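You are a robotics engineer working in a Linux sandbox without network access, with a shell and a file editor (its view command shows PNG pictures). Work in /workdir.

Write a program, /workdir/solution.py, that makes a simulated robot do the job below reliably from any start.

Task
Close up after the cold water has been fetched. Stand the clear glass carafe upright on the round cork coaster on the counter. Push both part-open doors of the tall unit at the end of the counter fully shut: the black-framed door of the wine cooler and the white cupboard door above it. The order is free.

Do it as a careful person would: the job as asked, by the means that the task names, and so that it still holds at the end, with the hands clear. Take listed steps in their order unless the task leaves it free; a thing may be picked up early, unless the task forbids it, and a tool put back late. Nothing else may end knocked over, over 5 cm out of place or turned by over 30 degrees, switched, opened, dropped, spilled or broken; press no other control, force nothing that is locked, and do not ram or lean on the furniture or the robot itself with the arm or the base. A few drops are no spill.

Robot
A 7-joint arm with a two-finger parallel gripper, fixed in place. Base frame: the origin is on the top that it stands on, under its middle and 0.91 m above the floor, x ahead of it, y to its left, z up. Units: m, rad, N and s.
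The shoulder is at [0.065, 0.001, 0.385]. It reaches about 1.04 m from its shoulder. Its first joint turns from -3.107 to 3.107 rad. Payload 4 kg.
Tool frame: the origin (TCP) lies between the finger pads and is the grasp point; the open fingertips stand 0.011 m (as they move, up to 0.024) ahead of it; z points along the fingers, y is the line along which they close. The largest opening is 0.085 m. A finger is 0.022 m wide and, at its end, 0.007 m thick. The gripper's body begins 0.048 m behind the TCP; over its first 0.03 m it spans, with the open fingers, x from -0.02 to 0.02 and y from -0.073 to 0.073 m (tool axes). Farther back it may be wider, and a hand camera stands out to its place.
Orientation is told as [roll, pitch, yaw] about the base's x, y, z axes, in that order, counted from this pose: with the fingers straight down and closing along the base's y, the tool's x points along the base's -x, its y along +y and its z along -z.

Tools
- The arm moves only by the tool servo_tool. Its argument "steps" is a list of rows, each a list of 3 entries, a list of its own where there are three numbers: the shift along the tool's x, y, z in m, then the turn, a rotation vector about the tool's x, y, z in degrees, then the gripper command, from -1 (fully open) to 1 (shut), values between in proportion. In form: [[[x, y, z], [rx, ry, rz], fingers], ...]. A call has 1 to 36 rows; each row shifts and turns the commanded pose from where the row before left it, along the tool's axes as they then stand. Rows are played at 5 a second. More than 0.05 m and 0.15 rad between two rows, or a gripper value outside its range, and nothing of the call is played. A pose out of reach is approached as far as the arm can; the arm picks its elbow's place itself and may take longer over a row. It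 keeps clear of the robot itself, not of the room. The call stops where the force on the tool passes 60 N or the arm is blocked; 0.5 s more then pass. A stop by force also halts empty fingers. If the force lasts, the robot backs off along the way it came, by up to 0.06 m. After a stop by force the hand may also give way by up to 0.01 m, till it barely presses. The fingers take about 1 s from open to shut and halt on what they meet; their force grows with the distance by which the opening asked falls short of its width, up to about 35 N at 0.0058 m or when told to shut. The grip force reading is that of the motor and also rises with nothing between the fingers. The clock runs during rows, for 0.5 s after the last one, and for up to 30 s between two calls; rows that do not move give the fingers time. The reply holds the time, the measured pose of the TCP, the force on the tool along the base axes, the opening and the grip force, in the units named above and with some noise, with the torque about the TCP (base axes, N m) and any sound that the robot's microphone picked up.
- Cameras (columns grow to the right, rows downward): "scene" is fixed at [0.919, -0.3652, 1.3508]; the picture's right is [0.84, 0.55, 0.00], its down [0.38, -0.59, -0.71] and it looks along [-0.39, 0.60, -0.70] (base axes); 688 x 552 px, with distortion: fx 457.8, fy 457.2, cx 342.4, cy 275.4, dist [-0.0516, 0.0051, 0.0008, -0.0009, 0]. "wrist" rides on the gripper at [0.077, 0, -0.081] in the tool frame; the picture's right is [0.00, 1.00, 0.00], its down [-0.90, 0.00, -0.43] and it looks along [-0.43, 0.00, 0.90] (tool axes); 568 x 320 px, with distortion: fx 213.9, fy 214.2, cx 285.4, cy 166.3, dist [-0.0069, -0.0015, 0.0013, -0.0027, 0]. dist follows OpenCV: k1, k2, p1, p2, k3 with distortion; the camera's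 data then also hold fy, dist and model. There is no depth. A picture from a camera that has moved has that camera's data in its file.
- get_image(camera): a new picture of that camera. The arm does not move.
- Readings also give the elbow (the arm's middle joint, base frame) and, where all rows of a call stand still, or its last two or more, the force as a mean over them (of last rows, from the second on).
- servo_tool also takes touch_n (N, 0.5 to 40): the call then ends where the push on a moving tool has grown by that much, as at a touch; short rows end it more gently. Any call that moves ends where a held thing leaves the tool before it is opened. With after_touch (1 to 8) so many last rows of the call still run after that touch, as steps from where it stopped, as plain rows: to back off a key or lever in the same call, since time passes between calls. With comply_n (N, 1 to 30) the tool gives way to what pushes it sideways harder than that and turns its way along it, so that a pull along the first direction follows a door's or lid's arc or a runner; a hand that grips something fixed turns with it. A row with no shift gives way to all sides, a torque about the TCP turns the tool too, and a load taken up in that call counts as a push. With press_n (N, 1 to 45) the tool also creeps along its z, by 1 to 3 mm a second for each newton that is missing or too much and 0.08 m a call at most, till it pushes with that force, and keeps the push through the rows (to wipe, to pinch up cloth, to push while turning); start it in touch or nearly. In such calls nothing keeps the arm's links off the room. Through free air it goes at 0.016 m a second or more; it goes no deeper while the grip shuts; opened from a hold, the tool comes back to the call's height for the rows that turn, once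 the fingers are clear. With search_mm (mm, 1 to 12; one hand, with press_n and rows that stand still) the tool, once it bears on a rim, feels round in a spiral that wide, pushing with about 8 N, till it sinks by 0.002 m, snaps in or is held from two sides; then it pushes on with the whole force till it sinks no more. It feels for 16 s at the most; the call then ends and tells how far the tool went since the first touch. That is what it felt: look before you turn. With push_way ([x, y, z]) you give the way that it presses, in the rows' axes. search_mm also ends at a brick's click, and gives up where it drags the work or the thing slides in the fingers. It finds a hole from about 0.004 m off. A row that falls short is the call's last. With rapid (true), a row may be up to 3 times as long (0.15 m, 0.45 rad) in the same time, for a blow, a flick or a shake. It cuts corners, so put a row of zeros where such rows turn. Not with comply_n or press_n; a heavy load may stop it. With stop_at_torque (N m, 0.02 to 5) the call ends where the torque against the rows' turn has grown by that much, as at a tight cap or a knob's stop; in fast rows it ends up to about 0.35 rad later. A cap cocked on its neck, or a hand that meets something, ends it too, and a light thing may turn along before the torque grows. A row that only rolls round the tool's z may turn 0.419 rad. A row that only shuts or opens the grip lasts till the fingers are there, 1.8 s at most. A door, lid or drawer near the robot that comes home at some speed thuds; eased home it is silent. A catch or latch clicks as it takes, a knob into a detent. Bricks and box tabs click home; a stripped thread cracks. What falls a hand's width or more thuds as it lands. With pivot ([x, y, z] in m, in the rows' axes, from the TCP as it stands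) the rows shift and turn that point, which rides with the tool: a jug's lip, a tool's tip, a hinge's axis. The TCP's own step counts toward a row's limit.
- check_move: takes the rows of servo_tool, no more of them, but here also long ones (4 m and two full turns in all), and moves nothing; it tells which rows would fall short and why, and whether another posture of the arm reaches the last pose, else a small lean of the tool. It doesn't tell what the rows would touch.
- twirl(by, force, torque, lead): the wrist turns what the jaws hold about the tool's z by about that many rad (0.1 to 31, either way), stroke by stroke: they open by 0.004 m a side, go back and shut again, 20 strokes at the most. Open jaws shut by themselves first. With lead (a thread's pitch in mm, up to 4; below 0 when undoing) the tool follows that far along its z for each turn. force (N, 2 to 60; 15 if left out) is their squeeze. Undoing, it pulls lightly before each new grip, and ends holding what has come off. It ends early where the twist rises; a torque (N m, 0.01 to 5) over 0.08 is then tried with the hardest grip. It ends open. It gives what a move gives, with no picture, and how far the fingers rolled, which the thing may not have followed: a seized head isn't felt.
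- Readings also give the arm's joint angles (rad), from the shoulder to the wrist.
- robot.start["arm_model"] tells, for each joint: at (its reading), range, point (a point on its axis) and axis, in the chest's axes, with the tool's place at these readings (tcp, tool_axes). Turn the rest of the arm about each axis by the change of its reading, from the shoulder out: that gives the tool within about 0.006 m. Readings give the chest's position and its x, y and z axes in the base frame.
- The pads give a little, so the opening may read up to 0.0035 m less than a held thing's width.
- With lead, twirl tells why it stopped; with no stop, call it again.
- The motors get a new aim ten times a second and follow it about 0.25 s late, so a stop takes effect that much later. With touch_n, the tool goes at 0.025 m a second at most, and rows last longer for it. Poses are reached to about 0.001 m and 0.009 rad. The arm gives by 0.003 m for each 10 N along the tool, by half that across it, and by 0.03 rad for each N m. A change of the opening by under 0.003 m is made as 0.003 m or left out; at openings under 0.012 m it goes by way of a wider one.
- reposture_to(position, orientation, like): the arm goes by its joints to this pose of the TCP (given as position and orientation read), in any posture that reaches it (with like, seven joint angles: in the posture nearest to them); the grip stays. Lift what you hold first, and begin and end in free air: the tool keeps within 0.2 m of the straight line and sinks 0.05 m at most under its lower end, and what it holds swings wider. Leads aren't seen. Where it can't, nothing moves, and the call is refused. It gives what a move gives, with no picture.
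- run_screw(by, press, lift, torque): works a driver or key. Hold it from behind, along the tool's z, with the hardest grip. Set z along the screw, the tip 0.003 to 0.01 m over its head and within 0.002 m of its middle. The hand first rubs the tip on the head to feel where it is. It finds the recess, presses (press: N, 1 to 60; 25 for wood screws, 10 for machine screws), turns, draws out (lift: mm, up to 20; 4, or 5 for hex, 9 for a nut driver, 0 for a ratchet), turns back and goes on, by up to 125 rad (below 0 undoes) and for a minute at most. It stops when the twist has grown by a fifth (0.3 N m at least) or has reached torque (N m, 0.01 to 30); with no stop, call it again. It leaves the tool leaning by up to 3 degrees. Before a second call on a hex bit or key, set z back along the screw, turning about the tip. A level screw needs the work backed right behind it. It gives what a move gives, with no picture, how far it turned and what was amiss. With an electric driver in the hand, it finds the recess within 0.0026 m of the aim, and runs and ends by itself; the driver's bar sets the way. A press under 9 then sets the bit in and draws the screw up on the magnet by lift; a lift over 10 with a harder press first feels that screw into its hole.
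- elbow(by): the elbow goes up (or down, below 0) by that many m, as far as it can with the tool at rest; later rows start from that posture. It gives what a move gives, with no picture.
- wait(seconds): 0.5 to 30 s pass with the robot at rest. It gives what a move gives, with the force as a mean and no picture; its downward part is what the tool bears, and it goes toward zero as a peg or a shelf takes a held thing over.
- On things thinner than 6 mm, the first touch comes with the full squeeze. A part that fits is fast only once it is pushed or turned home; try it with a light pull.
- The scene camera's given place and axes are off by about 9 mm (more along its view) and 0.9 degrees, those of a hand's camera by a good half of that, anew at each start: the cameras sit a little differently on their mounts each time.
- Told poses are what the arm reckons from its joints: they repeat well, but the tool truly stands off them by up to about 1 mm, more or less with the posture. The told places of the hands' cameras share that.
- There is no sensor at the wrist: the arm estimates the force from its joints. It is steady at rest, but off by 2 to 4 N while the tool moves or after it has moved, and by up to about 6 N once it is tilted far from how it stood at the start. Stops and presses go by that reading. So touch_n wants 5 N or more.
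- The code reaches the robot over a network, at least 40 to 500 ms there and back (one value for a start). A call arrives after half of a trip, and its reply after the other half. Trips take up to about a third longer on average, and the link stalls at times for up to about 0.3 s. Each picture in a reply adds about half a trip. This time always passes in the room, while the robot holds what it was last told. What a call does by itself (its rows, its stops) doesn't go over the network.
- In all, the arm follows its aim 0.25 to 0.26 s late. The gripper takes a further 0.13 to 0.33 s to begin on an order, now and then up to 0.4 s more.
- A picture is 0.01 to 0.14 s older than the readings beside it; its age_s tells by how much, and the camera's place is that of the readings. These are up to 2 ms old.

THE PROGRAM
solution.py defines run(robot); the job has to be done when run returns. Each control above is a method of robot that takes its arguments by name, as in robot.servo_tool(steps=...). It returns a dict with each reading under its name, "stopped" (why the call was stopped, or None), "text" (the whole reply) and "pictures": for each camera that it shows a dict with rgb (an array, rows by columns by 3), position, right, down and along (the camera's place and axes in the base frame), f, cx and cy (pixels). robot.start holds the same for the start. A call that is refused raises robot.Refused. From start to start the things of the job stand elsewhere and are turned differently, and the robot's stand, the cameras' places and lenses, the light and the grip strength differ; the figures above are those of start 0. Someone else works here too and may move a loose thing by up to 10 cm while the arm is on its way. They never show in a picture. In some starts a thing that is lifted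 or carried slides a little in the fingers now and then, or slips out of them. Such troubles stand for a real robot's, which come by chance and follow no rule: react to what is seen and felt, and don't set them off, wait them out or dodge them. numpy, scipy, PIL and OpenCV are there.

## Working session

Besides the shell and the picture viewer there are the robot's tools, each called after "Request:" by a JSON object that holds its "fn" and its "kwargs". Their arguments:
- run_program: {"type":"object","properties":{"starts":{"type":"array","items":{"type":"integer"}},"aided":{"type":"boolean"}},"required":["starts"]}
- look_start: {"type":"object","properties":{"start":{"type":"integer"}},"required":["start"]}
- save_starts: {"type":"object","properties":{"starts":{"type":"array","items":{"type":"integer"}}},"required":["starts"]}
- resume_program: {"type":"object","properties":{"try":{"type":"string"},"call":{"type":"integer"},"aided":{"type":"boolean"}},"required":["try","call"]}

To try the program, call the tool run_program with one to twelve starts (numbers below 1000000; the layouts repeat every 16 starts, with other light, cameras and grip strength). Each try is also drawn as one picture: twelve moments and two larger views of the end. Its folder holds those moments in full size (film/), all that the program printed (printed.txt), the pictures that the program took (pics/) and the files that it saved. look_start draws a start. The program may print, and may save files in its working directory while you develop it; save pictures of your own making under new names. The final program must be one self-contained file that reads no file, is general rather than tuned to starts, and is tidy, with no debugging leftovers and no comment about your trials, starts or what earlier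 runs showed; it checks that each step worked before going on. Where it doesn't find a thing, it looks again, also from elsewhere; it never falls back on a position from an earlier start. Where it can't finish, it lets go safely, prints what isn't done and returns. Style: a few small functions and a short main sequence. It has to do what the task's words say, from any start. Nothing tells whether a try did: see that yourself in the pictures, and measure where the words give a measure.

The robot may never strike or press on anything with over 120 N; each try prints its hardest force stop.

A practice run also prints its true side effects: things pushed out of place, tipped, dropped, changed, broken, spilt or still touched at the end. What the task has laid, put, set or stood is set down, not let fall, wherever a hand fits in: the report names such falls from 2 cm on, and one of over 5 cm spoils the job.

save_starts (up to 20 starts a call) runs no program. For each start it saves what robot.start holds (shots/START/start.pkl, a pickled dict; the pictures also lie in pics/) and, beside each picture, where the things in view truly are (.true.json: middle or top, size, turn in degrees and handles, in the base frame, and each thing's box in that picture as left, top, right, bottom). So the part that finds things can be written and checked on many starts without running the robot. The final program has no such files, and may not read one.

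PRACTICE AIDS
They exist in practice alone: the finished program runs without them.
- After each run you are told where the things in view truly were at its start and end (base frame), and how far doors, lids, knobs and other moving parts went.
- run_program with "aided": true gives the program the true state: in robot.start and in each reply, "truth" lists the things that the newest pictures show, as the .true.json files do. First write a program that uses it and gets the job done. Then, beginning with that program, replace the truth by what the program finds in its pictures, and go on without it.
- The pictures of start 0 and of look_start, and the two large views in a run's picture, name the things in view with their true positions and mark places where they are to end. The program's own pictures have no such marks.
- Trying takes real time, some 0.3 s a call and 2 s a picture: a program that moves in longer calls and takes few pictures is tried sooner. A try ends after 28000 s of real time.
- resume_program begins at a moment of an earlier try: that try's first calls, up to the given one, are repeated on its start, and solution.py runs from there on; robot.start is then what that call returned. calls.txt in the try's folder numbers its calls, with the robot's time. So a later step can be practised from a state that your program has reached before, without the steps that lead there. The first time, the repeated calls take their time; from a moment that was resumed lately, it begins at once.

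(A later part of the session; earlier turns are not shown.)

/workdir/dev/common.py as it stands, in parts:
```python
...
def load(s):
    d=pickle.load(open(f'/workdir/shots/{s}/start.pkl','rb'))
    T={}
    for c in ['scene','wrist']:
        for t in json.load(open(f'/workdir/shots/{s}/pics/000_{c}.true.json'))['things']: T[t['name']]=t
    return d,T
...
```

```bash
cd /workdir/dev; rm -f z.png; ls ../runs/025_start156 ../runs/025_start156/film | tr '\n' ' '; echo; cat ../runs/02[45]_*/printed.txt | wc -c; md5sum ../solution.py; python - <<'E'
import glob,json,cv2,numpy as np
ims=[]
for r in sorted(glob.glob('../runs/02[45]_*')):
    F=sorted(glob.glob(r+'/pics/*wrist.json'));J=[json.load(open(f)) for f in F]
    # a grip = two pictures in a row with the same camera axes, the second lower
    g=sum(np.allclose(a['along'],b['along'],atol=.02) and np.allclose(a['right'],b['right'],atol=.02) and .04<a['position'][2]-b['position'][2]<.08 for a,b in zip(J,J[1:]))
    print(r[-3:],'grips',g,end='; ')
    im=cv2.imread(r+'/film.png')[600:1000,70:570];im=cv2.resize(im,(375,300),interpolation=cv2.INTER_AREA);cv2.putText(im,r[-3:],(5,20),0,.7,(0,255,0),2);ims.append(im)
cv2.imwrite('z.png',np.vstack([np.hstack(ims[i:i+4]) for i in range(0,16,4)]))
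E
```

```text
../runs/025_start156: calls.txt film film.png pics printed.txt solution.py  ../runs/025_start156/film: 00_0s.png 01_32s.png 02_56s.png 03_79s.png 04_107s.png 05_140s.png 06_179s.png 07_226s.png 08_284s.png 09_353s.png 10_444s.png 11_531s.png 
0
3413086d131b756bd5b9b471e8b296d9  ../solution.py
144 grips 1; 145 grips 2; 146 grips 1; 147 grips 2; 148 grips 1; 149 grips 2; 150 grips 1; 151 grips 1; 152 grips 3; 153 grips 1; 154 grips 1; 155 grips 1; 156 grips 2; 157 grips 1; 158 grips 1; 159 grips 1; 
```

View /workdir/dev/z.png

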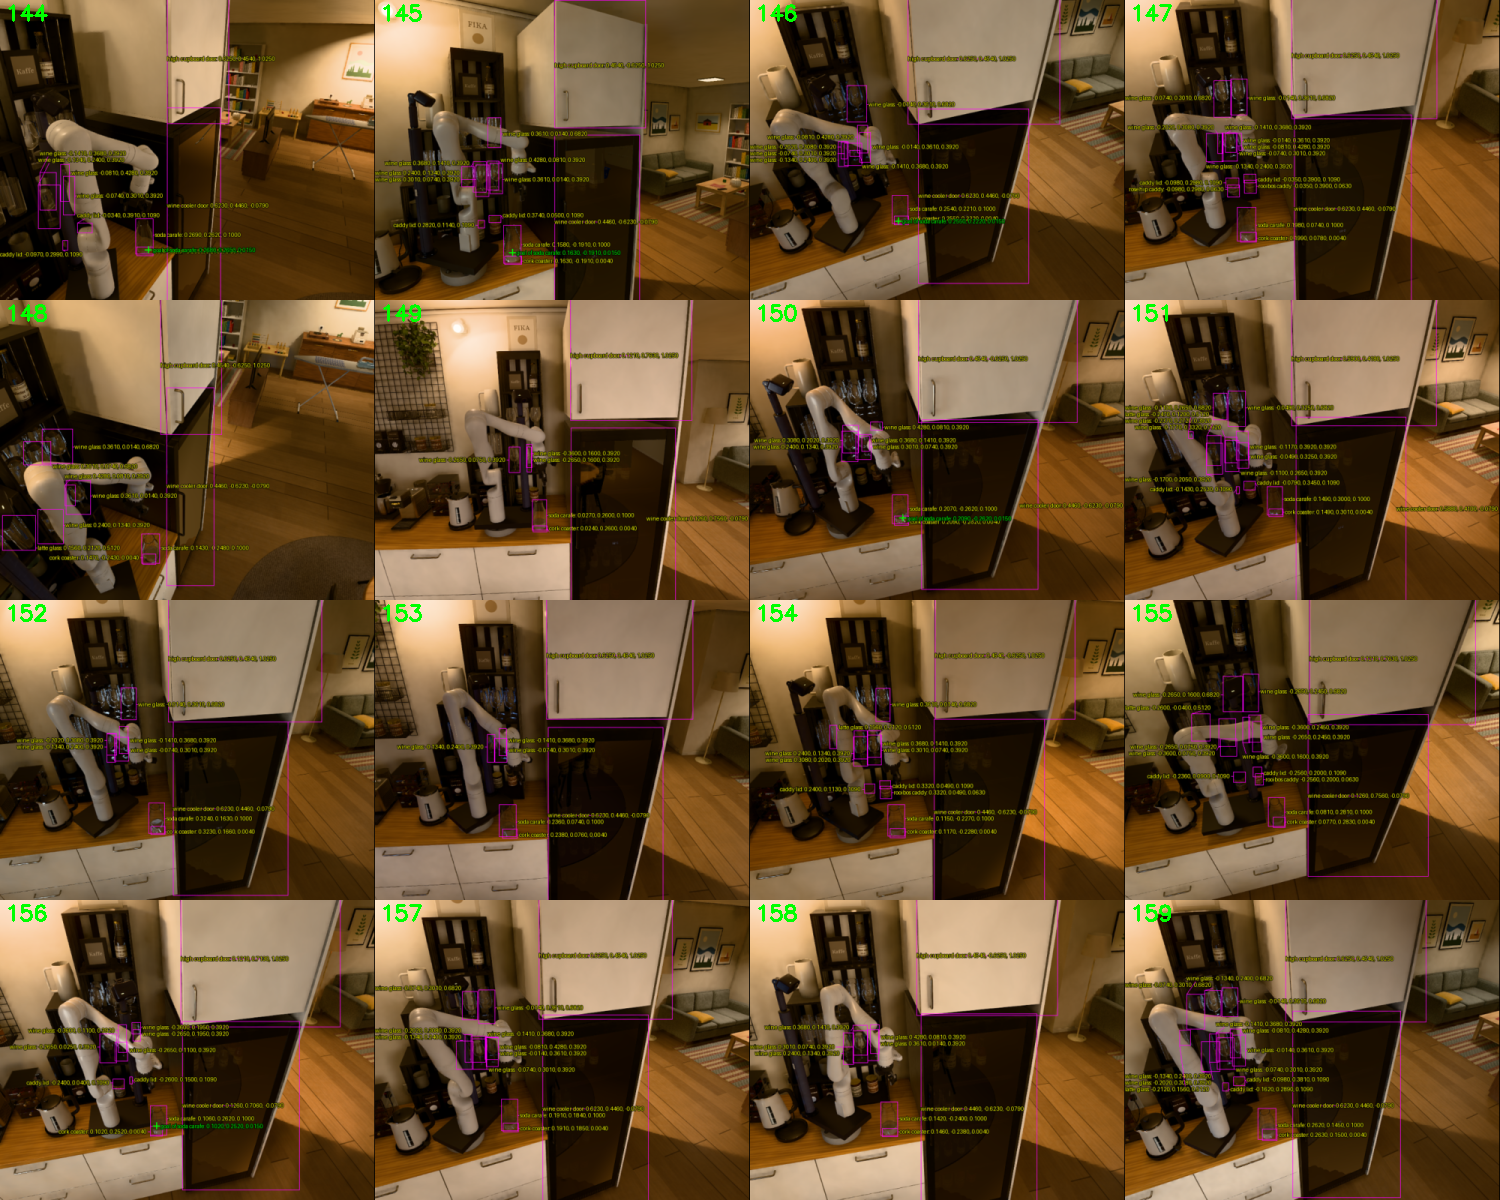

